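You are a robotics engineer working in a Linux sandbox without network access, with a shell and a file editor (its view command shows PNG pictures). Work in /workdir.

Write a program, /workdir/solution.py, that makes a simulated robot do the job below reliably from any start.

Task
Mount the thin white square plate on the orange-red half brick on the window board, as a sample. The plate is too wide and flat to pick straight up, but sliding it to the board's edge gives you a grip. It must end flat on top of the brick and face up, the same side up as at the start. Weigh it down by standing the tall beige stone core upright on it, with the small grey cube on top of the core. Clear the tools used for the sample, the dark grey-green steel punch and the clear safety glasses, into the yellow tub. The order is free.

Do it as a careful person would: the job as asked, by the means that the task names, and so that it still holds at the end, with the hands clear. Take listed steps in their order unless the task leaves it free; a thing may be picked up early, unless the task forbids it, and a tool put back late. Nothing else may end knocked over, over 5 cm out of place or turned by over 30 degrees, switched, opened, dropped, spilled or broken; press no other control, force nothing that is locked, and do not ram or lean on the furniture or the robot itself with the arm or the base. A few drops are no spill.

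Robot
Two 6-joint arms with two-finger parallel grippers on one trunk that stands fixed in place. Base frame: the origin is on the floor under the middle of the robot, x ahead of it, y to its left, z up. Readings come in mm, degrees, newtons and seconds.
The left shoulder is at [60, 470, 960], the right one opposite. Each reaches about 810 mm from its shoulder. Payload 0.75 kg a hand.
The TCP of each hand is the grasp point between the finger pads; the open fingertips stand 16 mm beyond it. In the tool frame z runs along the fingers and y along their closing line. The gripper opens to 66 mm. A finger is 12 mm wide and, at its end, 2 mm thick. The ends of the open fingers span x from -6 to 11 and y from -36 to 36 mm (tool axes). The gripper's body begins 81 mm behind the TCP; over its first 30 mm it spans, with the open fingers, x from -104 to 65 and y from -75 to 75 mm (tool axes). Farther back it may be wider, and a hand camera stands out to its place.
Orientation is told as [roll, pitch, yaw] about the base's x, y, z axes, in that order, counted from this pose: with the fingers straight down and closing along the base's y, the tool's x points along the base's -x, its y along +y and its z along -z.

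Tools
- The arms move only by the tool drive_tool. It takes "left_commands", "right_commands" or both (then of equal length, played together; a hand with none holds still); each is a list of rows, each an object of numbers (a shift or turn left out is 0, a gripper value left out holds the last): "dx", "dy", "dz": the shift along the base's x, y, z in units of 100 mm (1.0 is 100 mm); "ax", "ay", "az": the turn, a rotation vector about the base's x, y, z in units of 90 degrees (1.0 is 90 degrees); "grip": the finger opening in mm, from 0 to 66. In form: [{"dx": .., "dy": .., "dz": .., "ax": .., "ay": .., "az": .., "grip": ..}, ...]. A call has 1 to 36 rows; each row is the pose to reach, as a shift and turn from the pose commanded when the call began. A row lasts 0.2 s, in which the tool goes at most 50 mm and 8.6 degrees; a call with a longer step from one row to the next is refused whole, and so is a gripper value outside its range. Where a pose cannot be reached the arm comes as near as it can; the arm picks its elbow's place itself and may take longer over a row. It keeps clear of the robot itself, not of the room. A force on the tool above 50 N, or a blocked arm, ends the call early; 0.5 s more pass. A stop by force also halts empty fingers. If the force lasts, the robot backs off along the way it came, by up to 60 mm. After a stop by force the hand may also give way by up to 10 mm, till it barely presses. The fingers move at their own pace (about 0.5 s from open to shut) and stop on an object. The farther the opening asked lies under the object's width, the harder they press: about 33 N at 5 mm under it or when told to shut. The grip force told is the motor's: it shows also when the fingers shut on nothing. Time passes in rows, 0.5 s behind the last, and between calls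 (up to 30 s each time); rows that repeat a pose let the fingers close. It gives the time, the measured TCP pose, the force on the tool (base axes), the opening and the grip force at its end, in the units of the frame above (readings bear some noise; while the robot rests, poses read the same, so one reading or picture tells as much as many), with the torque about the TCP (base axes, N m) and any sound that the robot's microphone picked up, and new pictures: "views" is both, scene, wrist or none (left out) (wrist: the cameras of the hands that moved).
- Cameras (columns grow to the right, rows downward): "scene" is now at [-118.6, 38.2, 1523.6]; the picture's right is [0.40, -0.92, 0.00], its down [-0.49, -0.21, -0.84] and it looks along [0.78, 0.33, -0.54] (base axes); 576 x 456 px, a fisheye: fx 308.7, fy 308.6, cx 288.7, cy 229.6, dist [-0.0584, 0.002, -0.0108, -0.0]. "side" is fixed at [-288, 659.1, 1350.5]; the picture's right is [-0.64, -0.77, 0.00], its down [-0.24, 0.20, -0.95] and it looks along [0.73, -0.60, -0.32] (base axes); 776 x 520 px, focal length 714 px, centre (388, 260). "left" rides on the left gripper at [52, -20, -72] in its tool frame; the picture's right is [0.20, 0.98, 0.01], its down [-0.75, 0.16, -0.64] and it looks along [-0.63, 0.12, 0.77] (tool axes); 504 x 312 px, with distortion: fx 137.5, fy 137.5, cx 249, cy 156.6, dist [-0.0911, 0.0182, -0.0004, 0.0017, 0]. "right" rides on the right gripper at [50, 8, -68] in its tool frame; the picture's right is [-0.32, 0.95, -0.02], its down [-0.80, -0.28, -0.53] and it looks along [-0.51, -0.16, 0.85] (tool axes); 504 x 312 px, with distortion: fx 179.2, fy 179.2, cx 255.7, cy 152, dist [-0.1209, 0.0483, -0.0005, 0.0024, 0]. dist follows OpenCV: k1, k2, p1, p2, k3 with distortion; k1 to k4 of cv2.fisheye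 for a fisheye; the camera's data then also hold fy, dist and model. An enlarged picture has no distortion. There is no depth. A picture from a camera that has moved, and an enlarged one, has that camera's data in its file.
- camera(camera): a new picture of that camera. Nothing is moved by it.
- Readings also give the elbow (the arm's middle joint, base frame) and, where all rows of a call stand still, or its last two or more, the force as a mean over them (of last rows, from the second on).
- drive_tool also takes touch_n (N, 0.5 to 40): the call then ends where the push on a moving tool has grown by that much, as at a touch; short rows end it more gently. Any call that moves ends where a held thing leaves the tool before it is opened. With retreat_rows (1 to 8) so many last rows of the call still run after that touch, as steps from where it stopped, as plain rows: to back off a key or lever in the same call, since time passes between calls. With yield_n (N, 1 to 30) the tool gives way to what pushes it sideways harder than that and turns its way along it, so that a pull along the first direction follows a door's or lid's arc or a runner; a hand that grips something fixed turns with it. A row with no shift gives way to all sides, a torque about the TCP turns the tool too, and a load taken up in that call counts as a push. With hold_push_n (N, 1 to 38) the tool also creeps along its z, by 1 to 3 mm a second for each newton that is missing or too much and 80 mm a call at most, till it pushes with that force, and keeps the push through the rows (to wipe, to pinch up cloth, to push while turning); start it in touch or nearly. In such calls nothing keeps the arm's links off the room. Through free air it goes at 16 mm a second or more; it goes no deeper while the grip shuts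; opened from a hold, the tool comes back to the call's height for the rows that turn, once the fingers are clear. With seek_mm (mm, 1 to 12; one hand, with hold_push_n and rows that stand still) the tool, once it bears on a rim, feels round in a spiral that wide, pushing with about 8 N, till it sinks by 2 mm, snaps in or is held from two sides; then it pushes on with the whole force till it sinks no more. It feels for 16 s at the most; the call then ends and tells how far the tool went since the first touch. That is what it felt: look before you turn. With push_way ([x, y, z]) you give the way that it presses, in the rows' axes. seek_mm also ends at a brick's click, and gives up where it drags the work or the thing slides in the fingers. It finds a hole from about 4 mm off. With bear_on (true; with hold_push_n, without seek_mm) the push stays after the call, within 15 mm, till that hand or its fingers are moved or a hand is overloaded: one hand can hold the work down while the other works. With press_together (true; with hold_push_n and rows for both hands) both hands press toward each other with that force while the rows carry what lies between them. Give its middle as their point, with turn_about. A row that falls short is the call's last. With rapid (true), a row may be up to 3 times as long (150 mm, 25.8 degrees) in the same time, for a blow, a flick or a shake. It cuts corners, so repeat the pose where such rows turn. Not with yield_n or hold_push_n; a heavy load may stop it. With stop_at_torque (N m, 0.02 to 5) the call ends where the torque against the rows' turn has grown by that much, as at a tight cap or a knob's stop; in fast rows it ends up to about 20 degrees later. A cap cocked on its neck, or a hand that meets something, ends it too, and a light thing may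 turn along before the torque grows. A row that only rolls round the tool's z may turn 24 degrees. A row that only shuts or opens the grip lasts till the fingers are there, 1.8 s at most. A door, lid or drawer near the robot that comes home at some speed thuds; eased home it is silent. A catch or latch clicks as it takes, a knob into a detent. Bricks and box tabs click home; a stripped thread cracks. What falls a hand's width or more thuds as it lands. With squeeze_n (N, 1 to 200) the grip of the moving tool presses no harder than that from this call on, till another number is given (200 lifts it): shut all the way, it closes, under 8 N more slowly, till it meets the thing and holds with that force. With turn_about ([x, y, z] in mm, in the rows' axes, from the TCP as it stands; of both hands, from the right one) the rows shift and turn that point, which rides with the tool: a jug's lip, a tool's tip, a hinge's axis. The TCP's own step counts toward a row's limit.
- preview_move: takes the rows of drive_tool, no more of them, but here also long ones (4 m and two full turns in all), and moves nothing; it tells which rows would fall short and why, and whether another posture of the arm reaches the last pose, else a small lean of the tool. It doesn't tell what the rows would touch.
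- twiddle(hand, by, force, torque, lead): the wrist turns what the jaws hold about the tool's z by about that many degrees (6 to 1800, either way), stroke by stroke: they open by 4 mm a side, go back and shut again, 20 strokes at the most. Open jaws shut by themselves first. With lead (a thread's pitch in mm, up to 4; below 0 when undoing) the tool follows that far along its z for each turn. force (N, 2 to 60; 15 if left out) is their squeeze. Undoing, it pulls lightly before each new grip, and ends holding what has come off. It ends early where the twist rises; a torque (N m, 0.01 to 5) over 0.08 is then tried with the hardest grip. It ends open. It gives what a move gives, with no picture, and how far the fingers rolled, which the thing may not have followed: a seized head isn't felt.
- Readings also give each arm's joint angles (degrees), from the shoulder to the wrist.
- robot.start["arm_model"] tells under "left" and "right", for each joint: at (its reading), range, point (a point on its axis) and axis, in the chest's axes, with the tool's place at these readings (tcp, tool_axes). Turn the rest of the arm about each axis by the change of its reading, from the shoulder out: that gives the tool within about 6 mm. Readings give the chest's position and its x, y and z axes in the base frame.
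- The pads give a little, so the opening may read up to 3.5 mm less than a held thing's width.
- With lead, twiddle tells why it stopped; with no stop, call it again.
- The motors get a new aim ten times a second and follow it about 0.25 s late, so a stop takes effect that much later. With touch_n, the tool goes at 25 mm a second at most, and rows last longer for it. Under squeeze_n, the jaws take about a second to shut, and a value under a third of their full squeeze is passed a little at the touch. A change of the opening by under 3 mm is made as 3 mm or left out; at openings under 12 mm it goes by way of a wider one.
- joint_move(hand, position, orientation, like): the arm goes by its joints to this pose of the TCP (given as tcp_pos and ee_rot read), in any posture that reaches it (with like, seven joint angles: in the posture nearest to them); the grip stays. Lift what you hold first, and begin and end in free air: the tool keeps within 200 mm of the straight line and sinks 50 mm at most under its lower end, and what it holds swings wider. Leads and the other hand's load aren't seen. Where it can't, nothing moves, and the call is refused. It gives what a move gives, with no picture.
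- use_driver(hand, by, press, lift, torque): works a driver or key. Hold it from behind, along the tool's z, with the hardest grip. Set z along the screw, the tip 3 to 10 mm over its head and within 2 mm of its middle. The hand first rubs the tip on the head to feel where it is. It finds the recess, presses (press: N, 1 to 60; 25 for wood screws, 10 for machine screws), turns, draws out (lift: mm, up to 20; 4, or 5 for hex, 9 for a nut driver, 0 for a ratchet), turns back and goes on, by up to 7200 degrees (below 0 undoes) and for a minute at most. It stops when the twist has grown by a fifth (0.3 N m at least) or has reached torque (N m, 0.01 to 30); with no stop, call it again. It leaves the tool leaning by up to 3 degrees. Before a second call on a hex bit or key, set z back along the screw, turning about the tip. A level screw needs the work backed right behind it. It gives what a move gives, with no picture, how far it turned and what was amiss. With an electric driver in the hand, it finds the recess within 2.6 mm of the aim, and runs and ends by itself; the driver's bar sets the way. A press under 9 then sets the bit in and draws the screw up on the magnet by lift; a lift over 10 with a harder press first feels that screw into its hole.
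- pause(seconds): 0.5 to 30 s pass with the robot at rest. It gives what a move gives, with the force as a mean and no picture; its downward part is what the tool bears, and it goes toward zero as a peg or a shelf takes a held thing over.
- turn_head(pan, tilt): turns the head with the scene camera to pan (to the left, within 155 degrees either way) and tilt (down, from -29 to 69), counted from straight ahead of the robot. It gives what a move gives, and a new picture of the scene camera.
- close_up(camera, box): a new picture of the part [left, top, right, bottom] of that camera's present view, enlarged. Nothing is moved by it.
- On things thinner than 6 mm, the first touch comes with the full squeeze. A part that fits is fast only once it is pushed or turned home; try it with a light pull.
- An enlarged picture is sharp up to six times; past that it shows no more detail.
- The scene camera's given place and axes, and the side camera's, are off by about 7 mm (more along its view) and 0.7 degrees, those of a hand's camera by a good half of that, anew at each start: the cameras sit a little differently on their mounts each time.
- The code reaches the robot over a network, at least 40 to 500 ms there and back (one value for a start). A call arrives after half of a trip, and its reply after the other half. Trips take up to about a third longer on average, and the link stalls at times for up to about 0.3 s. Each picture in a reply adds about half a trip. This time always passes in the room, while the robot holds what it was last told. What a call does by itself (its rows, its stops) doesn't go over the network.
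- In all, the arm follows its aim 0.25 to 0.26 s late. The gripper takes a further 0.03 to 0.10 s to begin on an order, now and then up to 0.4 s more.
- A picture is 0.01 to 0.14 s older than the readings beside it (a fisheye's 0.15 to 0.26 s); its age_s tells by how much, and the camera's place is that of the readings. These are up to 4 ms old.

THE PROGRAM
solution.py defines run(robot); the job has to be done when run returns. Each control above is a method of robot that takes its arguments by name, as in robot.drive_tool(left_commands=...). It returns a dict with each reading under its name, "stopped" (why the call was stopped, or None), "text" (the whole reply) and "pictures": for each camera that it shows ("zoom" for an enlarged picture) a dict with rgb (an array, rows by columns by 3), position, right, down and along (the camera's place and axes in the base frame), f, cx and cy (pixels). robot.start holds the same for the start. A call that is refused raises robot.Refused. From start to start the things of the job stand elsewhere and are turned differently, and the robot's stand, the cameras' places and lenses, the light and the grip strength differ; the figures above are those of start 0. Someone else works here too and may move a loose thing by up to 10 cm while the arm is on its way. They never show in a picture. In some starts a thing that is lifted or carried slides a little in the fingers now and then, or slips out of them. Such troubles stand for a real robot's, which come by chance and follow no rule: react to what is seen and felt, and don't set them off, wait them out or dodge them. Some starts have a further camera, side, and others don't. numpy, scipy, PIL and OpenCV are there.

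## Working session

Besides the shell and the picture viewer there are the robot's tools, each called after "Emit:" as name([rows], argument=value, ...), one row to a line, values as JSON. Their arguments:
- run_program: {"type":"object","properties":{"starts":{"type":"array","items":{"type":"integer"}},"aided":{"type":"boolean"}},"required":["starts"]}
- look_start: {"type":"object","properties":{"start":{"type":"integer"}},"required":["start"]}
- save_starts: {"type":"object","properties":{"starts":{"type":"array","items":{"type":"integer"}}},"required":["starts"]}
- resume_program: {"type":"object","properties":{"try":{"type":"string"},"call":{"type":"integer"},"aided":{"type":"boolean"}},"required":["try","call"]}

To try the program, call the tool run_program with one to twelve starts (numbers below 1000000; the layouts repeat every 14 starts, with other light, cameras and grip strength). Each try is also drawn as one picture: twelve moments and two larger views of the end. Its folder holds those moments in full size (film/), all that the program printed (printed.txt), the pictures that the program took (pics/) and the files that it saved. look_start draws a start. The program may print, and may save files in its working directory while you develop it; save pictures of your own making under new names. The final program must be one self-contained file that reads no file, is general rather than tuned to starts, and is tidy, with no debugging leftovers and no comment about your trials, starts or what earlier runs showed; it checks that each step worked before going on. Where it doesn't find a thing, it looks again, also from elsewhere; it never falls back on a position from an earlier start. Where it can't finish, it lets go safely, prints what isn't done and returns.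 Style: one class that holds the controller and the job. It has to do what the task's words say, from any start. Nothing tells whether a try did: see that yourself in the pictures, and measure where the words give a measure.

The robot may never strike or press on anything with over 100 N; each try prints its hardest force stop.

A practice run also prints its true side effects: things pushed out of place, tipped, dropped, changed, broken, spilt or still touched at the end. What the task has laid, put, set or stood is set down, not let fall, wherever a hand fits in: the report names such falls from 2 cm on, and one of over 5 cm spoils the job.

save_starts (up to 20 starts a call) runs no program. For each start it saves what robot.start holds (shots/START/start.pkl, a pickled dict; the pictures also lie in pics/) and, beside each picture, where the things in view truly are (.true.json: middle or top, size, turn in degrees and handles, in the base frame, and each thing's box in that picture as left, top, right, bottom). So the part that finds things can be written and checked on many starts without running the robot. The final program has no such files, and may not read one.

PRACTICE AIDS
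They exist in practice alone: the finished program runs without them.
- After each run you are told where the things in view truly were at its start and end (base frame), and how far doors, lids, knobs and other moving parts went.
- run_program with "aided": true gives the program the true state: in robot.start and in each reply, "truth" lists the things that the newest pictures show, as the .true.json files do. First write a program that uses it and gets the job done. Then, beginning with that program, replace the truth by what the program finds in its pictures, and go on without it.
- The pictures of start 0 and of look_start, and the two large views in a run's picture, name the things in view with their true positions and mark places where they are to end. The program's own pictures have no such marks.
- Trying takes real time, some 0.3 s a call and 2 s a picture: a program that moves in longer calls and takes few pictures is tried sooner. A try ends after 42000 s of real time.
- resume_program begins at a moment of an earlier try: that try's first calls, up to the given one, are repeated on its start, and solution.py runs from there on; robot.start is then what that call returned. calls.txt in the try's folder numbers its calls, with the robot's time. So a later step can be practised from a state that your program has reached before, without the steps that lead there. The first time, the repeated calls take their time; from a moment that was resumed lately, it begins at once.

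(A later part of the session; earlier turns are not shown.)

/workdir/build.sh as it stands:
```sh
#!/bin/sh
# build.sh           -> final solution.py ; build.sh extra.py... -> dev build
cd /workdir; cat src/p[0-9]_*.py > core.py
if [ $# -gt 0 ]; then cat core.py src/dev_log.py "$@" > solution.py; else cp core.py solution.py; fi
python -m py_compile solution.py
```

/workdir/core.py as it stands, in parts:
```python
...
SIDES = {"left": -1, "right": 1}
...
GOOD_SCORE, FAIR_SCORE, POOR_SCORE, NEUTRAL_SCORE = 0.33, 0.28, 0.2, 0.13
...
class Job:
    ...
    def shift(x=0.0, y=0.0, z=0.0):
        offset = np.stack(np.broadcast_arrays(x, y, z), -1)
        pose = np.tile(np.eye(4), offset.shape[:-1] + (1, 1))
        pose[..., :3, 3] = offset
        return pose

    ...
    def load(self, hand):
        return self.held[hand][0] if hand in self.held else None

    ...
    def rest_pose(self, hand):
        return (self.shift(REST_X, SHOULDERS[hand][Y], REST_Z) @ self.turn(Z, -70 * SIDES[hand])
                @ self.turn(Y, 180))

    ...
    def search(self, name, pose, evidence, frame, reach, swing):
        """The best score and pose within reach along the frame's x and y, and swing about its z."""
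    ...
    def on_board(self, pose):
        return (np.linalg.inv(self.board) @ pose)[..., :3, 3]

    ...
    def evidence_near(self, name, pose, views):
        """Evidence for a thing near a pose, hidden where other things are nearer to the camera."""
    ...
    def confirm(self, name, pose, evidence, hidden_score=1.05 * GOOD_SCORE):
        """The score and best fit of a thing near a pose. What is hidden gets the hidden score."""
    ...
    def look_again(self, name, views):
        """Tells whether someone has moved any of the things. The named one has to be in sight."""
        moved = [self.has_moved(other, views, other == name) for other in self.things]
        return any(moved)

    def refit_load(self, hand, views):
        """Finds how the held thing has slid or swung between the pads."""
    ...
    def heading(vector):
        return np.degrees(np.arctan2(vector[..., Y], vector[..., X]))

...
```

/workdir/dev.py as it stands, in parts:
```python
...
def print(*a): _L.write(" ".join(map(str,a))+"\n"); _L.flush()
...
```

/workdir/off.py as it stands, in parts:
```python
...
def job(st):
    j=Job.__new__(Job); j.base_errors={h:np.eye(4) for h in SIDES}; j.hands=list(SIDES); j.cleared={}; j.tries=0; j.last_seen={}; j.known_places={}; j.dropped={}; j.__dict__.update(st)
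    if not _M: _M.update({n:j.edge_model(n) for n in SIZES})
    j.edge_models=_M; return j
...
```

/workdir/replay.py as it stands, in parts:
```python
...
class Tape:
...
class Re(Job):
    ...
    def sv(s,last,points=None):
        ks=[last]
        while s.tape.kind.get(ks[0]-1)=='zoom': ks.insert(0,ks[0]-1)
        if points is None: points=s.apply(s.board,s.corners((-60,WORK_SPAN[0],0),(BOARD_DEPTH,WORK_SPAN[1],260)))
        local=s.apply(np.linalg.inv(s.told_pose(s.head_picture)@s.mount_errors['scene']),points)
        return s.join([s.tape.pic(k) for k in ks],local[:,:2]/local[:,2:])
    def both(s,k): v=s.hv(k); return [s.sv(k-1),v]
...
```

```bash
cd /workdir && grep -v '^  #' runs/031_start70104/log.txt | grep -E "truth|refit|SETB|PUT|PICK|SURVEY| r to " | cut -c1-130 | head -30
```

```text
PUT core plate
!! SETBACK in put the right arm was stopped: stopped in row 7 (right hand): the held thing left the tool; the commanded pose is no
   7 t716 r to [140.  265.3 225.6] err [-0.2  0.6  3.7] rot 0.4 q [ 67  26  62 -48  76  75] F [11 22  4] w 0.0
   8 t721 r to [-136.8    8.5  305. ] err [ 0.5  1.4 -1.7] rot 0.5 q [ 62 -35 100   0 105   0] F [2 9 8] w 0.0
   9 t727 r to [-134.9 -151.9  283.4] err [-0.1  0.7 -1. ] rot 0.8 q [  2 -44 108  -1 117  72] F [6 2 5] w 0.0
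SURVEY 13 cpu22 tub[181 692  65]e[4 0 2]0.53 bri[ 87 219  31]e[ 3 -2  2]0.42 pla[ 84 218  66]e[ 1 -1  1]0.81 cor[206 265  72]e[-1 
PICK core left b-30 l70
PUT core plate
 refit cor[150 262 203]e[ 2 -1  2] moved [ 1.3  0.  -1.2] [-0.   1.1 -0. ] s:0.35 l:0.52 tilt 1
 refit cor[ 84 220 183]e[1 0 1] moved [ 0.2  0.  -0.5] [-0.   0.3 -0. ] s:0.36 l:0.46 tilt 1
SURVEY 60 cpu65 tub[181 692  65]e[4 1 2]0.53 bri[ 87 219  31]e[ 2 -1  2]0.42 pla[ 84 217  66]e[ 2 -2  1]0.53 cor[ 84 216 144]e[-1 
PICK cube left b-21 l50
  ~ truth 74 cube moved [-2.  3.  0.] tilt 0
PUT cube core
 refit cub[ 84 215 265]e[ 2 -4  0] moved [1.2 0.  1. ] [ 0.  4. -0.] s:0.36 l:0.54 tilt 1
SURVEY 97 cpu97 tub[180 692  65]e[3 0 2]0.53 bri[ 87 219  31]e[ 3 -2  2]0.42 pla[ 84 218  66]e[ 1 -1  1]0.53 cor[ 88 215 144]e[ 4 
```

Emit:
resume_program(try="029_start70104", call=305, aided=true)

```text
start 70104: the program ran to its end; ended at 827 s after 67 calls; force stops 0; side effects: none; picture: runs/032_start70104/film.png
truly, at the start (base frame, mm): safety glasses middle [286.0, 203.0, 884.0], turned -87.0 degrees; rinsing tub middle [402.0, 402.0, 930.0], turned 82.0 degrees; masonry punch middle [370.0, 221.0, 875.0], turned -82.0 degrees; blank face plate middle [365.0, 51.0, 870.0], turned 76.0 degrees; half brick middle [350.0, -81.0, 896.0], turned -55.0 degrees; stone core middle [477.0, -25.0, 938.0], turned -134.0 degrees; cement mortar cube middle [473.0, 127.0, 885.0], turned -126.0 degrees; long batten middle [302.0, -1007.0, 978.0], turned -85.0 degrees; front window right casement middle [595.0, 64.0, 1447.0], turned to 0.0 degrees (shut 0.0, open 75.0); yellow card middle [260.0, 501.0, 866.0], its own corners [[232.0, 526.0, 865.0], [237.0, 471.0, 865.0], [287.0, 475.0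, 865.0], [282.0, 530.0, 865.0]], 100% lying open
truly, at the end (base frame, mm): safety glasses middle [423.0, 374.0, 935.0], turned 41.0 degrees; rinsing tub middle [405.0, 396.0, 930.0], turned 84.0 degrees; masonry punch middle [407.0, 401.0, 939.0], turned 39.0 degrees; blank face plate middle [347.0, -80.0, 932.0], turned 67.0 degrees; half brick middle [350.0, -81.0, 896.0], turned -55.0 degrees; stone core middle [345.0, -78.0, 1009.0], turned 171.0 degrees; cement mortar cube middle [341.0, -74.0, 1101.0], turned -155.0 degrees; yellow card middle [260.0, 501.0, 866.0], its own corners [[232.0, 526.0, 865.0], [237.0, 471.0, 865.0], [287.0, 475.0, 865.0], [282.0, 530.0, 865.0]], 100% lying open; laser level middle [334.0, 642.0, 986.0], turned -99.0 degrees; laser level power button middle [267.0, 653.0, 907.0], slid to -0.0 (shut 0.0, open 3.0); offcut of red cord middle [297.0, 759.0, 870.0]
truly, parts that move: front window right casement turns from 0 (shut) to 75 (open) degrees: 0 at the start, 0 to 0 on the way, 0 at the end; laser level power button slides from 0 (shut) to 3 (open) mm: -0 at the start, -0 to -0 on the way, -0 at the end; laser level head turns from 0 (shut) to 360 (open) degrees: 0 at the start, 0 to 0 on the way, 0 at the end
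[]
```

```bash
cd /workdir && grep -v '^  #' runs/032_start70104/log.txt | grep -E "truth|refit|SETB|PUT|PICK|felt| r to " | cut -c1-130 | head -14
cat > t45.py <<'E'
from replay import *
j=job(pickle.load(open('v/st70104.pkl','rb'))); j.__class__=Re; j.tape=j.robot=Tape('029_start70104'); j.w={h:55 for h in SIDES}
for k in(310,315,332): v=j.both(k); j.refit_load('right',v); j.look_again('plate',v)
j.held={}; j.poses={x:j.rest_pose(x) for x in SIDES}; v=[j.sv(350)]; p=j.things['brick']; ev=j.evidence_near('brick',p,v)
print('old',j.confirm('brick',p,ev)[0], j.on_board(j.things['plate']))
s,q=j.search('brick',p,ev,j.board,(100,100),90); print(j.confirm('brick',q,ev,POOR_SCORE)[0],q[:3,3],j.heading(q[:,0]))
u=j.shift(*j.things['plate'][:2,3],p[2,3]); s,q=j.search('brick',u,ev,j.board,(36,36),90); print(j.confirm('brick',q,ev,POOR_SCORE)[0],q[:3,3],j.heading(q[:,0]))
E
python t45.py
```

```text
PUT core plate
   4 t708 r to [167.3 257.2 236.3] err [-0.2  1.8 -2.6] rot 0.6 q [ 64  32  49 -46  82  69] F [-13 -26 -18] w 53.6
 refit cor[162 259 173]e[ 4 -1  2] moved [28.8  0.  20.8] [-0.  -1.4 -0. ] s:0.45 r:0.45 tilt 1
   9 t716 r to [145.4 258.9 266.3] err [-0.3  2.7 -2.5] rot 0.4 q [ 66  32  43 -47  89  67] F [-10 -26 -20] w 53.6
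   10 t719 r to [ 89.5 214.9 246.7] err [-0.4  0.1 -5.1] rot 1.0 q [ 70  32  48 -50 109  91] F [ 4  6 -2] w 53.6
 refit cor[ 84 218 180]e[ 3 -2  2] moved [0.9 0.  0.2] [-0.   0.7  0. ] s:0.40 r:0.42 tilt 0
  felt at [-1.9 -0.2  2.1]
  ~ truth 23 plate moved [-1.  3.  0.] tilt 0
   25 t745 r to [-174.2   26.9  305. ] err [-0.4  2.   1.1] rot 0.3 q [ 75 -35 100   0 105  71] F [ 0  9 10] w 65.6
   26 t749 r to [-134.9 -151.9  283.4] err [ 1.1 -0.4 -0.2] rot 0.4 q [  2 -44 108   0 117  71] F [6 2 6] w 65.6
PICK cube left b-22 l45
  ~ truth 44 cube moved [-2.  3.  0.] tilt 0
PUT cube core
 refit cub[ 81 227 267]e[ 2 -4  2] moved [ 2.8  0.  -2.1] [ 0.   0.5 -0. ] s:0.35 l:0.52 tilt 1
old 0.16123116177543304 [  6.2 193.9  66.5]
0.36074629165301814 [ 288.6 -107.1  897.6] -79.32446063874684
0.3586900208152343 [ 288.5 -107.2  897.6] -79.31755819835764
```

```bash
cd /workdir && ./build.sh && cp solution.py solution_033.py && grep -c "truth\|pickle\|dev only" solution.py; diff solution_028.py solution.py
```

```text
0
84c84
< MOST_TRIES = 12
---
> MOST_TRIES, MOST_LOOKS = 12, 6
89,90c89,92
< # How much better a held thing has to fit elsewhere to count as slid, if not by a fifth.
< SLID_FACTORS = {"core": 1.05, "cube": 1.35}
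---
> # How far a held thing may slide, lengthwise and crosswise, how far it may swing, and how much
> # better it has to fit there to count as slid.
> SLIDES = {"plate": ((28, 24), 30, 1.2), "core": ((64, 16), 12, 1.05), "punch": ((48, 24), 30, 1.2),
>           "glasses": ((44, 24), 30, 1.2), "cube": ((14, 14), 30, 1.35)}
665,666c667,675
<     def travel(self, hand, pose):
<         """Moves the tool to a pose by a clear way."""
---
>     def steps_beside_things(self, hand, leg):
>         """How many postures of a leg would keep a load clear of the things, had it slid down."""
>         name, in_hand = self.held[hand]
>         slid = self.shift(z=-SIZES[name][Z] / 2) @ self.tool_pose(hand, leg) @ in_hand
>         room = self.gap(slid, self.thing_points(name), self.obstacles((*ROOM, "table")))
>         return int(np.cumprod(room > min(2, room[0] - 2)).sum())
> 
>     def travel(self, hand, pose, stop_short=False):
>         """Moves the tool to a pose by a clear way, or stops short of taking a load over a thing."""
669,670c678,683
<             self.follow(hand, leg, 24 if hand in self.held else 40)
<             self.learn_lags(hand)
---
>             steps = self.steps_beside_things(hand, leg) if stop_short else len(leg)
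>             if steps > 1:
>                 self.follow(hand, leg[:steps], 24 if hand in self.held else 40)
>                 self.learn_lags(hand)
>             if steps < len(leg):
>                 break
1124c1137
<         pose, size = tool @ in_hand, SIZES[name]
---
>         pose = tool @ in_hand
1126c1139
<         lengthwise = self.heading(self.turn(X, -90) @ in_hand[:, np.argmax(size)])
---
>         lengthwise = self.heading(self.turn(X, -90) @ in_hand[:, np.argmax(SIZES[name])])
1129,1131c1142,1144
<         reach = np.minimum(0.33 * max(size), (48, 24))
<         rival_score, rival = self.search(name, pose, evidence, pads, reach, 30)
<         slid = rival_score > SLID_FACTORS.get(name, 1.2) * score
---
>         reach, swing, factor = SLIDES[name]
>         rival_score, rival = self.search(name, pose, evidence, pads, reach, swing)
>         slid = rival_score > factor * score
1248c1261
<             floor[:2, 3] = (floor + self.things["brick"])[:2, 3] / 2
---
>             floor[:2, 3] += np.clip((self.things["brick"] - floor)[:2, 3] / 2, -7, 7)
1566c1579
<         for looks in range(6):
---
>         for looks in range(MOST_LOOKS + 1):
1568c1581
<             if np.isinf(cost) or looks == 5:
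---
>             if np.isinf(cost) or looks == MOST_LOOKS:
1572c1585,1586
<             self.travel(hand, above @ pose)
---
>             # The core can slide down in the fingers by more than it is carried over things.
>             self.travel(hand, above @ pose, stop_short=name == "core" and not looks)
```

Emit:
run_program(starts=[70198,70199,70200,70201,70202,70203,70204,70205,70206,70207,70208,70209], aided=false)

```text
start 70198: the program ran to its end; ended at 796 s after 357 calls; force stops 0; side effects: none; picture: runs/033_start70198/film.png
truly, at the start (base frame, mm): safety glasses middle [384.0, 218.0, 876.0], turned -112.0 degrees; rinsing tub middle [515.0, 309.0, 922.0], turned -99.0 degrees; masonry punch middle [428.0, 149.0, 867.0], turned -112.0 degrees; blank face plate middle [489.0, -25.0, 862.0], turned -85.0 degrees; half brick middle [368.0, -117.0, 888.0], turned 167.0 degrees; stone core middle [475.0, -135.0, 929.0], turned -166.0 degrees; cement mortar cube middle [554.0, 79.0, 877.0], turned 101.0 degrees; scrap of red barrier tape middle [446.0, -229.0, 863.0], its own corners [[366.0, -217.0, 857.0], [375.0, -268.0, 861.0], [525.0, -242.0, 859.0], [518.0, -193.0, 857.0]], 81% lying open; yellow card middle [408.0, 461.0, 858.0], its own corners [[385.0, 490.0, 857.0], [381.0, 436.0, 857.0], [431.0, 432.0, 857.0], [435.0, 486.0, 857.0]], 100% lying open
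truly, at the end (base frame, mm): safety glasses middle [484.0, 289.0, 927.0], turned -92.0 degrees; rinsing tub middle [514.0, 305.0, 922.0], turned -99.0 degrees; masonry punch middle [515.0, 299.0, 931.0], turned -61.0 degrees; blank face plate middle [371.0, -118.0, 923.0], turned -80.0 degrees; half brick middle [368.0, -117.0, 888.0], turned 167.0 degrees; stone core middle [369.0, -116.0, 1001.0], turned -171.0 degrees; cement mortar cube middle [365.0, -115.0, 1093.0], turned 38.0 degrees; yellow card middle [408.0, 461.0, 858.0], its own corners [[385.0, 490.0, 857.0], [381.0, 436.0, 857.0], [431.0, 432.0, 857.0], [435.0, 486.0, 857.0]], 100% lying open; laser level middle [505.0, 588.0, 978.0], turned -109.0 degrees
truly, parts that move: laser level head turns from 0 (shut) to 360 (open) degrees: 0 at the start, 0 to 0 on the way, 0 at the end; laser level power button slides from 0 (shut) to 3 (open) mm: -0 at the start, -0 to -0 on the way, -0 at the end; front window left casement turns from 0 (shut) to 75 (open) degrees: 0 at the start, 0 to 0 on the way, 0 at the end; front window right casement turns from 0 (shut) to 75 (open) degrees: 0 at the start, 0 to 0 on the way, 0 at the end
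Setback: the left arm was stopped: stopped in row 8 (left hand): the held thing left the tool; the commanded pose is now the measured one
The job is done.

start 70199: the program ran to its end; ended at 875 s after 339 calls; force stops 0; side effects: none; picture: runs/033_start70199/film.png
truly, at the start (base frame, mm): safety glasses middle [314.0, 172.0, 893.0], turned 91.0 degrees; rinsing tub middle [406.0, 395.0, 939.0], turned 3.0 degrees; masonry punch middle [371.0, 212.0, 884.0], turned 87.0 degrees; blank face plate middle [327.0, 18.0, 878.0], turned -112.0 degrees; half brick middle [294.0, -121.0, 905.0], turned 82.0 degrees; stone core middle [448.0, -110.0, 946.0], turned 95.0 degrees; cement mortar cube middle [483.0, 123.0, 894.0], turned 103.0 degrees; long batten middle [182.0, -1026.0, 987.0], turned -92.0 degrees
truly, at the end (base frame, mm): safety glasses middle [441.0, 376.0, 944.0], turned -150.0 degrees; rinsing tub middle [411.0, 392.0, 939.0], turned 4.0 degrees; masonry punch middle [416.0, 394.0, 947.0], turned 52.0 degrees; blank face plate middle [297.0, -122.0, 940.0], turned -135.0 degrees; half brick middle [295.0, -120.0, 905.0], turned 82.0 degrees; stone core middle [296.0, -121.0, 1017.0], turned 97.0 degrees; cement mortar cube middle [297.0, -117.0, 1110.0], turned 19.0 degrees; yellow card middle [324.0, 476.0, 875.0], its own corners [[300.0, 504.0, 874.0], [298.0, 449.0, 874.0], [347.0, 447.0, 874.0], [350.0, 502.0, 874.0]], 100% lying open; laser level middle [415.0, 607.0, 994.0], turned -106.0 degrees; scrap of red barrier tape middle [392.0, -212.0, 879.0], its own corners [[312.0, -204.0, 874.0], [323.0, -254.0, 878.0], [472.0, -222.0, 876.0], [462.0, -173.0, 874.0]], 81% lying open; offcut of red cord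 middle [423.0, 703.0, 879.0]
truly, parts that move: laser level head turns from 0 (shut) to 360 (open) degrees: 0 at the start, 0 to 0 on the way, 0 at the end; laser level power button slides from 0 (shut) to 3 (open) mm: -0 at the start, -0 to -0 on the way, -0 at the end; front window right casement turns from 0 (shut) to 75 (open) degrees: 0 at the start, 0 to 0 on the way, 0 at the end; front window left casement turns from 0 (shut) to 75 (open) degrees: 0 at the start, 0 to 0 on the way, 0 at the end
The job is done.

start 70200: the program ran to its end; ended at 999 s after 378 calls; force stops 0; side effects: none; picture: runs/033_start70200/film.png
truly, at the start (base frame, mm): safety glasses middle [393.0, 236.0, 892.0], turned 96.0 degrees; rinsing tub middle [518.0, 343.0, 938.0], turned -98.0 degrees; masonry punch middle [466.0, 181.0, 883.0], turned -71.0 degrees; blank face plate middle [457.0, 22.0, 877.0], turned 90.0 degrees; half brick middle [387.0, -102.0, 904.0], turned -87.0 degrees; stone core middle [505.0, -76.0, 945.0], turned 25.0 degrees; cement mortar cube middle [561.0, 205.0, 893.0], turned -90.0 degrees; long batten middle [272.0, -1017.0, 985.0], turned -92.0 degrees; yellow card middle [402.0, 485.0, 874.0], its own corners [[378.0, 513.0, 873.0], [376.0, 458.0, 873.0], [426.0, 457.0, 873.0], [428.0, 512.0, 873.0]], 100% lying open
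truly, at the end (base frame, mm): safety glasses middle [476.0, 302.0, 943.0], turned 112.0 degrees; rinsing tub middle [507.0, 315.0, 938.0], turned -99.0 degrees; masonry punch middle [511.0, 311.0, 946.0], turned -61.0 degrees; blank face plate middle [388.0, -101.0, 939.0], turned 64.0 degrees; half brick middle [387.0, -102.0, 904.0], turned -87.0 degrees; stone core middle [385.0, -101.0, 1016.0], turned -24.0 degrees; cement mortar cube middle [561.0, 205.0, 893.0], turned -90.0 degrees; yellow card middle [402.0, 485.0, 874.0], its own corners [[378.0, 513.0, 873.0], [376.0, 458.0, 873.0], [426.0, 457.0, 873.0], [428.0, 512.0, 873.0]], 100% lying open; laser level power button middle [427.0, 636.0, 915.0], slid to -0.0 (shut 0.0, open 3.0); laser level middle [492.0, 617.0, 993.0], turned -106.0 degrees
truly, parts that move: laser level head turns from 0 (shut) to 360 (open) degrees: 0 at the start, 0 to 0 on the way, 0 at the end; laser level power button slides from 0 (shut) to 3 (open) mm: -0 at the start, -0 to -0 on the way, -0 at the end; front window left casement turns from 0 (shut) to 75 (open) degrees: 0 at the start, 0 to 0 on the way, 0 at the end; front window right casement turns from 0 (shut) to 75 (open) degrees: 0 at the start, 0 to 0 on the way, 0 at the end
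Setback: something has been moved
Setback: no hand gets at the cube
Setback: no hand gets at the cube
Setback: no hand gets at the cube
Setback: no hand gets at the cube
Setback: no hand gets at the cube
Setback: no hand gets at the cube
Setback: no hand gets at the cube
Setback: no hand gets at the cube
Setback: no hand gets at the cube
Setback: no hand gets at the cube
Setback: no hand gets at the cube
Setback: no hand gets at the cube
Not in place: cube.

start 70201: the program ran to its end; ended at 836 s after 350 calls; force stops 0; side effects: none; picture: runs/033_start70201/film.png
truly, at the start (base frame, mm): safety glasses middle [285.0, 139.0, 889.0], turned -90.0 degrees; rinsing tub middle [403.0, 314.0, 936.0], turned -96.0 degrees; masonry punch middle [349.0, 145.0, 881.0], turned -91.0 degrees; blank face plate middle [411.0, -14.0, 875.0], turned -158.0 degrees; half brick middle [327.0, -129.0, 901.0], turned -177.0 degrees; stone core middle [416.0, -133.0, 943.0], turned -8.0 degrees; cement mortar cube middle [430.0, 83.0, 890.0], turned -95.0 degrees; front window right casement middle [591.0, -7.0, 1452.0], turned to 0.0 degrees (shut 0.0, open 75.0)
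truly, at the end (base frame, mm): safety glasses middle [369.0, 303.0, 940.0], turned -79.0 degrees; rinsing tub middle [403.0, 314.0, 936.0], turned -96.0 degrees; masonry punch middle [407.0, 302.0, 947.0], turned -70.0 degrees; blank face plate middle [329.0, -128.0, 937.0], turned -166.0 degrees; half brick middle [327.0, -129.0, 901.0], turned -177.0 degrees; stone core middle [328.0, -129.0, 1014.0], turned 0.0 degrees; cement mortar cube middle [328.0, -134.0, 1107.0], turned -174.0 degrees; laser level middle [351.0, 580.0, 991.0], turned -101.0 degrees; yellow card middle [272.0, 441.0, 871.0], its own corners [[246.0, 468.0, 871.0], [248.0, 413.0, 871.0], [298.0, 415.0, 871.0], [296.0, 470.0, 871.0]], 100% lying open; offcut of red cord middle [324.0, 697.0, 875.0]; scrap of red barrier tape middle [399.0, -238.0, 876.0], its own corners [[318.0, -236.0, 871.0], [333.0, -285.0, 875.0], [479.0, -241.0, 873.0], [465.0, -193.0, 871.0]], 81% lying open
truly, parts that move: front window right casement turns from 0 (shut) to 75 (open) degrees: 0 at the start, 0 to 0 on the way, 0 at the end; laser level head turns from 0 (shut) to 360 (open) degrees: 0 at the start, 0 to 0 on the way, 0 at the end; laser level power button slides from 0 (shut) to 3 (open) mm: -0 at the start, -0 to -0 on the way, -0 at the end; front window left casement turns from 0 (shut) to 75 (open) degrees: 0 at the start, 0 to 0 on the way, 0 at the end
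Setback: something has been moved
The job is done.

start 70202: the program ran to its end; ended at 947 s after 385 calls; force stops 0; side effects: none; picture: runs/033_start70202/film.png
truly, at the start (base frame, mm): safety glasses middle [286.0, 203.0, 884.0], turned -87.0 degrees; rinsing tub middle [402.0, 402.0, 930.0], turned 82.0 degrees; masonry punch middle [370.0, 221.0, 875.0], turned -82.0 degrees; blank face plate middle [365.0, 51.0, 870.0], turned 76.0 degrees; half brick middle [350.0, -81.0, 896.0], turned -55.0 degrees; stone core middle [477.0, -25.0, 938.0], turned -134.0 degrees; cement mortar cube middle [473.0, 127.0, 885.0], turned -126.0 degrees; long batten middle [302.0, -1007.0, 978.0], turned -85.0 degrees; front window right casement middle [595.0, 64.0, 1447.0], turned to 0.0 degrees (shut 0.0, open 75.0); yellow card middle [260.0, 501.0, 866.0], its own corners [[232.0, 526.0, 865.0], [237.0, 471.0, 865.0], [287.0, 475.0, 865.0], [282.0, 530.0, 865.0]], 100% lying open
truly, at the end (base frame, mm): safety glasses middle [426.0, 373.0, 935.0], turned 11.0 degrees; rinsing tub middle [402.0, 396.0, 930.0], turned 85.0 degrees; masonry punch middle [408.0, 396.0, 939.0], turned 37.0 degrees; blank face plate middle [347.0, -82.0, 932.0], turned 70.0 degrees; half brick middle [350.0, -81.0, 896.0], turned -55.0 degrees; stone core middle [349.0, -80.0, 1009.0], turned 172.0 degrees; cement mortar cube middle [347.0, -80.0, 1101.0], turned -171.0 degrees; yellow card middle [260.0, 501.0, 866.0], its own corners [[232.0, 526.0, 865.0], [237.0, 471.0, 865.0], [287.0, 475.0, 865.0], [282.0, 530.0, 865.0]], 100% lying open; laser level middle [334.0, 642.0, 986.0], turned -99.0 degrees; laser level power button middle [267.0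, 653.0, 907.0], slid to -0.0 (shut 0.0, open 3.0); offcut of red cord middle [297.0, 759.0, 870.0]
truly, parts that move: front window right casement turns from 0 (shut) to 75 (open) degrees: 0 at the start, 0 to 0 on the way, 0 at the end; laser level head turns from 0 (shut) to 360 (open) degrees: 0 at the start, 0 to 0 on the way, 0 at the end; laser level power button slides from 0 (shut) to 3 (open) mm: -0 at the start, -0 to -0 on the way, -0 at the end; front window left casement turns from 0 (shut) to 75 (open) degrees: 0 at the start, 0 to 0 on the way, 0 at the end
Setback: lost sight of the punch
The job is done.

start 70203: the program ran to its end; ended at 752 s after 336 calls; force stops 0; side effects: none; picture: runs/033_start70203/film.png
truly, at the start (base frame, mm): safety glasses middle [343.0, 227.0, 892.0], turned 74.0 degrees; rinsing tub middle [472.0, 443.0, 938.0], turned -93.0 degrees; masonry punch middle [413.0, 261.0, 883.0], turned -90.0 degrees; blank face plate middle [481.0, 97.0, 878.0], turned 76.0 degrees; half brick middle [342.0, -30.0, 904.0], turned -2.0 degrees; stone core middle [482.0, 6.0, 945.0], turned 104.0 degrees; cement mortar cube middle [528.0, 245.0, 893.0], turned 173.0 degrees; scrap of red barrier tape middle [434.0, -128.0, 879.0], its own corners [[353.0, -120.0, 873.0], [364.0, -170.0, 877.0], [513.0, -138.0, 875.0], [504.0, -89.0, 873.0]], 81% lying open
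truly, at the end (base frame, mm): safety glasses middle [447.0, 421.0, 943.0], turned 117.0 degrees; rinsing tub middle [472.0, 442.0, 938.0], turned -95.0 degrees; masonry punch middle [476.0, 438.0, 947.0], turned -50.0 degrees; blank face plate middle [345.0, -30.0, 939.0], turned 30.0 degrees; half brick middle [342.0, -30.0, 904.0], turned -2.0 degrees; stone core middle [346.0, -31.0, 1017.0], turned 136.0 degrees; cement mortar cube middle [341.0, -30.0, 1109.0], turned 118.0 degrees; yellow card middle [363.0, 559.0, 874.0], its own corners [[339.0, 588.0, 873.0], [337.0, 533.0, 873.0], [387.0, 531.0, 873.0], [389.0, 586.0, 873.0]], 100% lying open; laser level head middle [458.0, 690.0, 1028.0], turned to 0.0 degrees (shut 0.0, open 360.0); laser level middle [453.0, 691.0, 994.0], turned -106.0 degrees
truly, parts that move: laser level head turns from 0 (shut) to 360 (open) degrees: 0 at the start, 0 to 0 on the way, 0 at the end; laser level power button slides from 0 (shut) to 3 (open) mm: -0 at the start, -0 to -0 on the way, -0 at the end; front window right casement turns from 0 (shut) to 75 (open) degrees: 0 at the start, 0 to 0 on the way, 0 at the end; front window left casement turns from 0 (shut) to 75 (open) degrees: 0 at the start, 0 to 0 on the way, 0 at the end
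The job is done.

start 70204: the program ran to its end; ended at 831 s after 316 calls; force stops 0; side effects: none; picture: runs/033_start70204/film.png
truly, at the start (base frame, mm): safety glasses middle [312.0, 450.0, 877.0], turned 97.0 degrees; rinsing tub middle [451.0, 496.0, 923.0], turned -92.0 degrees; masonry punch middle [395.0, 318.0, 868.0], turned -68.0 degrees; blank face plate middle [383.0, 144.0, 862.0], turned -90.0 degrees; half brick middle [315.0, 29.0, 889.0], turned -3.0 degrees; stone core middle [401.0, 9.0, 930.0], turned 16.0 degrees; cement mortar cube middle [516.0, 210.0, 878.0], turned -92.0 degrees; long batten middle [182.0, -881.0, 971.0], turned -93.0 degrees; front window right casement middle [618.0, 141.0, 1440.0], turned to 0.0 degrees (shut 0.0, open 75.0)
truly, at the end (base frame, mm): safety glasses middle [432.0, 467.0, 928.0], turned 50.0 degrees; rinsing tub middle [452.0, 495.0, 923.0], turned -93.0 degrees; masonry punch middle [453.0, 489.0, 932.0], turned -42.0 degrees; blank face plate middle [316.0, 28.0, 924.0], turned -115.0 degrees; half brick middle [315.0, 29.0, 889.0], turned -3.0 degrees; stone core middle [316.0, 26.0, 1001.0], turned -20.0 degrees; cement mortar cube middle [312.0, 26.0, 1094.0], turned -120.0 degrees; yellow card middle [346.0, 618.0, 859.0], its own corners [[322.0, 647.0, 858.0], [319.0, 592.0, 858.0], [369.0, 590.0, 858.0], [372.0, 645.0, 858.0]], 100% lying open; laser level middle [439.0, 749.0, 978.0], turned -107.0 degrees
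truly, parts that move: front window right casement turns from 0 (shut) to 75 (open) degrees: 0 at the start, 0 to 0 on the way, 0 at the end; laser level head turns from 0 (shut) to 360 (open) degrees: 0 at the start, 0 to 0 on the way, 0 at the end; laser level power button slides from 0 (shut) to 3 (open) mm: -0 at the start, -0 to -0 on the way, -0 at the end; front window left casement turns from 0 (shut) to 75 (open) degrees: 0 at the start, 0 to 0 on the way, 0 at the end
The job is done.

start 70205: the program ran to its end; ended at 838 s after 385 calls; force stops 0; side effects: none; picture: runs/033_start70205/film.png
truly, at the start (base frame, mm): safety glasses middle [390.0, 250.0, 887.0], turned -81.0 degrees; rinsing tub middle [466.0, 430.0, 934.0], turned 19.0 degrees; masonry punch middle [451.0, 244.0, 879.0], turned -94.0 degrees; blank face plate middle [432.0, 59.0, 873.0], turned 109.0 degrees; half brick middle [426.0, -73.0, 899.0], turned 6.0 degrees; stone core middle [558.0, 11.0, 941.0], turned 61.0 degrees; cement mortar cube middle [530.0, 188.0, 888.0], turned 104.0 degrees; yellow card middle [363.0, 514.0, 869.0], its own corners [[336.0, 539.0, 869.0], [341.0, 484.0, 869.0], [391.0, 489.0, 869.0], [385.0, 544.0, 869.0]], 100% lying open
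truly, at the end (base frame, mm): safety glasses middle [482.0, 391.0, 938.0], turned 10.0 degrees; rinsing tub middle [468.0, 422.0, 934.0], turned 21.0 degrees; masonry punch middle [476.0, 430.0, 945.0], turned -135.0 degrees; blank face plate middle [430.0, -73.0, 935.0], turned 116.0 degrees; half brick middle [426.0, -73.0, 899.0], turned 6.0 degrees; stone core middle [432.0, -74.0, 1012.0], turned 74.0 degrees; cement mortar cube middle [429.0, -73.0, 1105.0], turned 31.0 degrees; yellow card middle [363.0, 514.0, 869.0], its own corners [[336.0, 539.0, 869.0], [341.0, 484.0, 869.0], [391.0, 489.0, 869.0], [385.0, 544.0, 869.0]], 100% lying open; laser level middle [434.0, 657.0, 989.0], turned -98.0 degrees; offcut of red cord middle [368.0, 741.0, 873.0]
truly, parts that move: laser level head turns from 0 (shut) to 360 (open) degrees: 0 at the start, 0 to 0 on the way, 0 at the end; laser level power button slides from 0 (shut) to 3 (open) mm: -0 at the start, -0 to -0 on the way, -0 at the end; front window left casement turns from 0 (shut) to 75 (open) degrees: 0 at the start, 0 to 0 on the way, 0 at the end; front window right casement turns from 0 (shut) to 75 (open) degrees: 0 at the start, 0 to 0 on the way, 0 at the end
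Setback: someone has moved the punch
Setback: the left arm was stopped: stopped in row 8 (left hand): the held thing left the tool; the commanded pose is now the measured one
The job is done.

start 70206: the program ran to its end; ended at 826 s after 357 calls; force stops 0; side effects: none; picture: runs/033_start70206/film.png
truly, at the start (base frame, mm): safety glasses middle [352.0, 98.0, 878.0], turned -90.0 degrees; rinsing tub middle [466.0, 304.0, 924.0], turned -167.0 degrees; masonry punch middle [414.0, 131.0, 869.0], turned -84.0 degrees; blank face plate middle [331.0, -41.0, 864.0], turned 158.0 degrees; half brick middle [339.0, -148.0, 890.0], turned 87.0 degrees; stone core middle [456.0, -32.0, 931.0], turned 6.0 degrees; cement mortar cube middle [507.0, 134.0, 879.0], turned -159.0 degrees; yellow card middle [351.0, 434.0, 860.0], its own corners [[328.0, 463.0, 859.0], [324.0, 408.0, 859.0], [374.0, 404.0, 859.0], [378.0, 459.0, 859.0]], 100% lying open; laser level head middle [451.0, 561.0, 1014.0], turned to 0.0 degrees (shut 0.0, open 360.0)
truly, at the end (base frame, mm): safety glasses middle [435.0, 290.0, 929.0], turned 101.0 degrees; rinsing tub middle [466.0, 302.0, 924.0], turned -169.0 degrees; masonry punch middle [469.0, 298.0, 933.0], turned -71.0 degrees; blank face plate middle [345.0, -148.0, 926.0], turned 129.0 degrees; half brick middle [339.0, -148.0, 890.0], turned 87.0 degrees; stone core middle [346.0, -153.0, 1003.0], turned 7.0 degrees; cement mortar cube middle [347.0, -153.0, 1095.0], turned 109.0 degrees; laser level head middle [451.0, 561.0, 1014.0], turned to 0.0 degrees (shut 0.0, open 360.0); yellow card middle [351.0, 434.0, 860.0], its own corners [[328.0, 463.0, 859.0], [324.0, 408.0, 859.0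], [374.0, 404.0, 859.0], [378.0, 459.0, 859.0]], 100% lying open; laser level middle [446.0, 562.0, 980.0], turned -108.0 degrees; scrap of red barrier tape middle [398.0, -256.0, 865.0], its own corners [[318.0, -245.0, 859.0], [327.0, -295.0, 863.0], [477.0, -268.0, 861.0], [469.0, -219.0, 859.0]], 81% lying open; offcut of red cord middle [435.0, 665.0, 864.0]
truly, parts that move: laser level head turns from 0 (shut) to 360 (open) degrees: 0 at the start, 0 to 0 on the way, 0 at the end; laser level power button slides from 0 (shut) to 3 (open) mm: -0 at the start, -0 to -0 on the way, -0 at the end; front window right casement turns from 0 (shut) to 75 (open) degrees: 0 at the start, 0 to 0 on the way, 0 at the end; front window left casement turns from 0 (shut) to 75 (open) degrees: 0 at the start, 0 to 0 on the way, 0 at the end
Setback: something has been moved
The job is done.

start 70207: the program ran to its end; ended at 903 s after 366 calls; force stops 0; side effects: none; picture: runs/033_start70207/film.png
truly, at the start (base frame, mm): safety glasses middle [387.0, 214.0, 881.0], turned -96.0 degrees; rinsing tub middle [507.0, 363.0, 927.0], turned -88.0 degrees; masonry punch middle [471.0, 137.0, 872.0], turned 84.0 degrees; blank face plate middle [526.0, -28.0, 866.0], turned 109.0 degrees; half brick middle [391.0, -89.0, 893.0], turned -110.0 degrees; stone core middle [549.0, -125.0, 934.0], turned -117.0 degrees; cement mortar cube middle [550.0, 83.0, 882.0], turned 172.0 degrees; long batten middle [227.0, -1020.0, 974.0], turned -94.0 degrees
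truly, at the end (base frame, mm): safety glasses middle [531.0, 334.0, 932.0], turned 22.0 degrees; rinsing tub middle [505.0, 359.0, 927.0], turned -83.0 degrees; masonry punch middle [511.0, 361.0, 935.0], turned 47.0 degrees; blank face plate middle [394.0, -89.0, 928.0], turned 102.0 degrees; half brick middle [391.0, -89.0, 893.0], turned -110.0 degrees; stone core middle [394.0, -89.0, 1005.0], turned -152.0 degrees; cement mortar cube middle [387.0, -82.0, 1098.0], turned 122.0 degrees; yellow card middle [419.0, 476.0, 863.0], its own corners [[396.0, 505.0, 862.0], [392.0, 450.0, 862.0], [442.0, 447.0, 862.0], [446.0, 501.0, 862.0]], 100% lying open; laser level middle [514.0, 604.0, 982.0], turned -108.0 degrees
truly, parts that move: laser level head turns from 0 (shut) to 360 (open) degrees: 0 at the start, 0 to 0 on the way, 0 at the end; laser level power button slides from 0 (shut) to 3 (open) mm: -0 at the start, -0 to -0 on the way, -0 at the end; front window left casement turns from 0 (shut) to 75 (open) degrees: 0 at the start, 0 to 0 on the way, 0 at the end; front window right casement turns from 0 (shut) to 75 (open) degrees: 0 at the start, 0 to 0 on the way, 0 at the end
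Setback: lost sight of the punch
The job is done.

start 70208: the program ran to its end; ended at 1104 s after 442 calls; force stops 0; side effects: none; picture: runs/033_start70208/film.png
truly, at the start (base frame, mm): safety glasses middle [364.0, 93.0, 881.0], turned 96.0 degrees; rinsing tub middle [507.0, 348.0, 927.0], turned -109.0 degrees; masonry punch middle [432.0, 142.0, 873.0], turned -81.0 degrees; blank face plate middle [492.0, -38.0, 867.0], turned -10.0 degrees; half brick middle [401.0, -154.0, 893.0], turned 75.0 degrees; stone core middle [517.0, -176.0, 935.0], turned 109.0 degrees; cement mortar cube middle [505.0, 189.0, 882.0], turned 150.0 degrees; scrap of red barrier tape middle [434.0, -249.0, 868.0], its own corners [[355.0, -236.0, 862.0], [363.0, -287.0, 866.0], [514.0, -262.0, 864.0], [506.0, -213.0, 862.0]], 81% lying open
truly, at the end (base frame, mm): safety glasses middle [516.0, 307.0, 932.0], turned -18.0 degrees; rinsing tub middle [507.0, 341.0, 927.0], turned -107.0 degrees; masonry punch middle [517.0, 345.0, 938.0], turned -158.0 degrees; blank face plate middle [407.0, -156.0, 929.0], turned -58.0 degrees; half brick middle [401.0, -154.0, 893.0], turned 75.0 degrees; stone core middle [404.0, -154.0, 1006.0], turned 104.0 degrees; cement mortar cube middle [399.0, -154.0, 1098.0], turned 88.0 degrees; yellow card middle [398.0, 442.0, 863.0], its own corners [[376.0, 471.0, 862.0], [371.0, 416.0, 862.0], [421.0, 412.0, 862.0], [425.0, 467.0, 862.0]], 100% lying open; laser level middle [495.0, 569.0, 983.0], turned -109.0 degrees
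truly, parts that move: laser level head turns from 0 (shut) to 360 (open) degrees: 0 at the start, 0 to 0 on the way, 0 at the end; laser level power button slides from 0 (shut) to 3 (open) mm: -0 at the start, -0 to -0 on the way, -0 at the end; front window right casement turns from 0 (shut) to 75 (open) degrees: 0 at the start, 0 to 0 on the way, 0 at the end; front window left casement turns from 0 (shut) to 75 (open) degrees: 0 at the start, 0 to 0 on the way, 0 at the end
The job is done.

start 70209: the program ran to its end; ended at 877 s after 381 calls; force stops 0; side effects: none; picture: runs/033_start70209/film.png
truly, at the start (base frame, mm): safety glasses middle [353.0, 160.0, 889.0], turned 91.0 degrees; rinsing tub middle [402.0, 403.0, 935.0], turned -94.0 degrees; masonry punch middle [412.0, 207.0, 880.0], turned -90.0 degrees; blank face plate middle [476.0, 84.0, 874.0], turned -138.0 degrees; half brick middle [390.0, -51.0, 901.0], turned -84.0 degrees; stone core middle [543.0, -18.0, 942.0], turned 0.0 degrees; cement mortar cube middle [473.0, 234.0, 890.0], turned 119.0 degrees; yellow card middle [301.0, 510.0, 871.0], its own corners [[273.0, 534.0, 870.0], [279.0, 480.0, 870.0], [329.0, 485.0, 870.0], [323.0, 540.0, 870.0]], 100% lying open; scrap of red barrier tape middle [469.0, -161.0, 875.0], its own corners [[389.0, -164.0, 870.0], [407.0, -212.0, 874.0], [550.0, -159.0, 872.0], [533.0, -112.0, 870.0]], 81% lying open
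truly, at the end (base frame, mm): safety glasses middle [440.0, 402.0, 940.0], turned -33.0 degrees; rinsing tub middle [407.0, 393.0, 935.0], turned -95.0 degrees; masonry punch middle [409.0, 382.0, 946.0], turned 98.0 degrees; blank face plate middle [388.0, -48.0, 936.0], turned -160.0 degrees; half brick middle [390.0, -51.0, 901.0], turned -84.0 degrees; stone core middle [393.0, -52.0, 1013.0], turned -48.0 degrees; cement mortar cube middle [389.0, -51.0, 1106.0], turned 30.0 degrees; laser level head middle [377.0, 652.0, 1025.0], turned to 0.0 degrees (shut 0.0, open 360.0); yellow card middle [301.0, 510.0, 871.0], its own corners [[273.0, 534.0, 870.0], [279.0, 480.0, 870.0], [329.0, 485.0, 870.0], [323.0, 540.0, 870.0]], 100% lying open; laser level middle [372.0, 653.0, 990.0], turned -98.0 degrees; offcut of red cord middle [353.0, 766.0, 875.0]
truly, parts that move: laser level head turns from 0 (shut) to 360 (open) degrees: 0 at the start, 0 to 0 on the way, 0 at the end; laser level power button slides from 0 (shut) to 3 (open) mm: -0 at the start, -0 to -0 on the way, -0 at the end; front window right casement turns from 0 (shut) to 75 (open) degrees: 0 at the start, 0 to 0 on the way, 0 at the end; front window left casement turns from 0 (shut) to 75 (open) degrees: 0 at the start, 0 to 0 on the way, 0 at the end
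The job is done.
```

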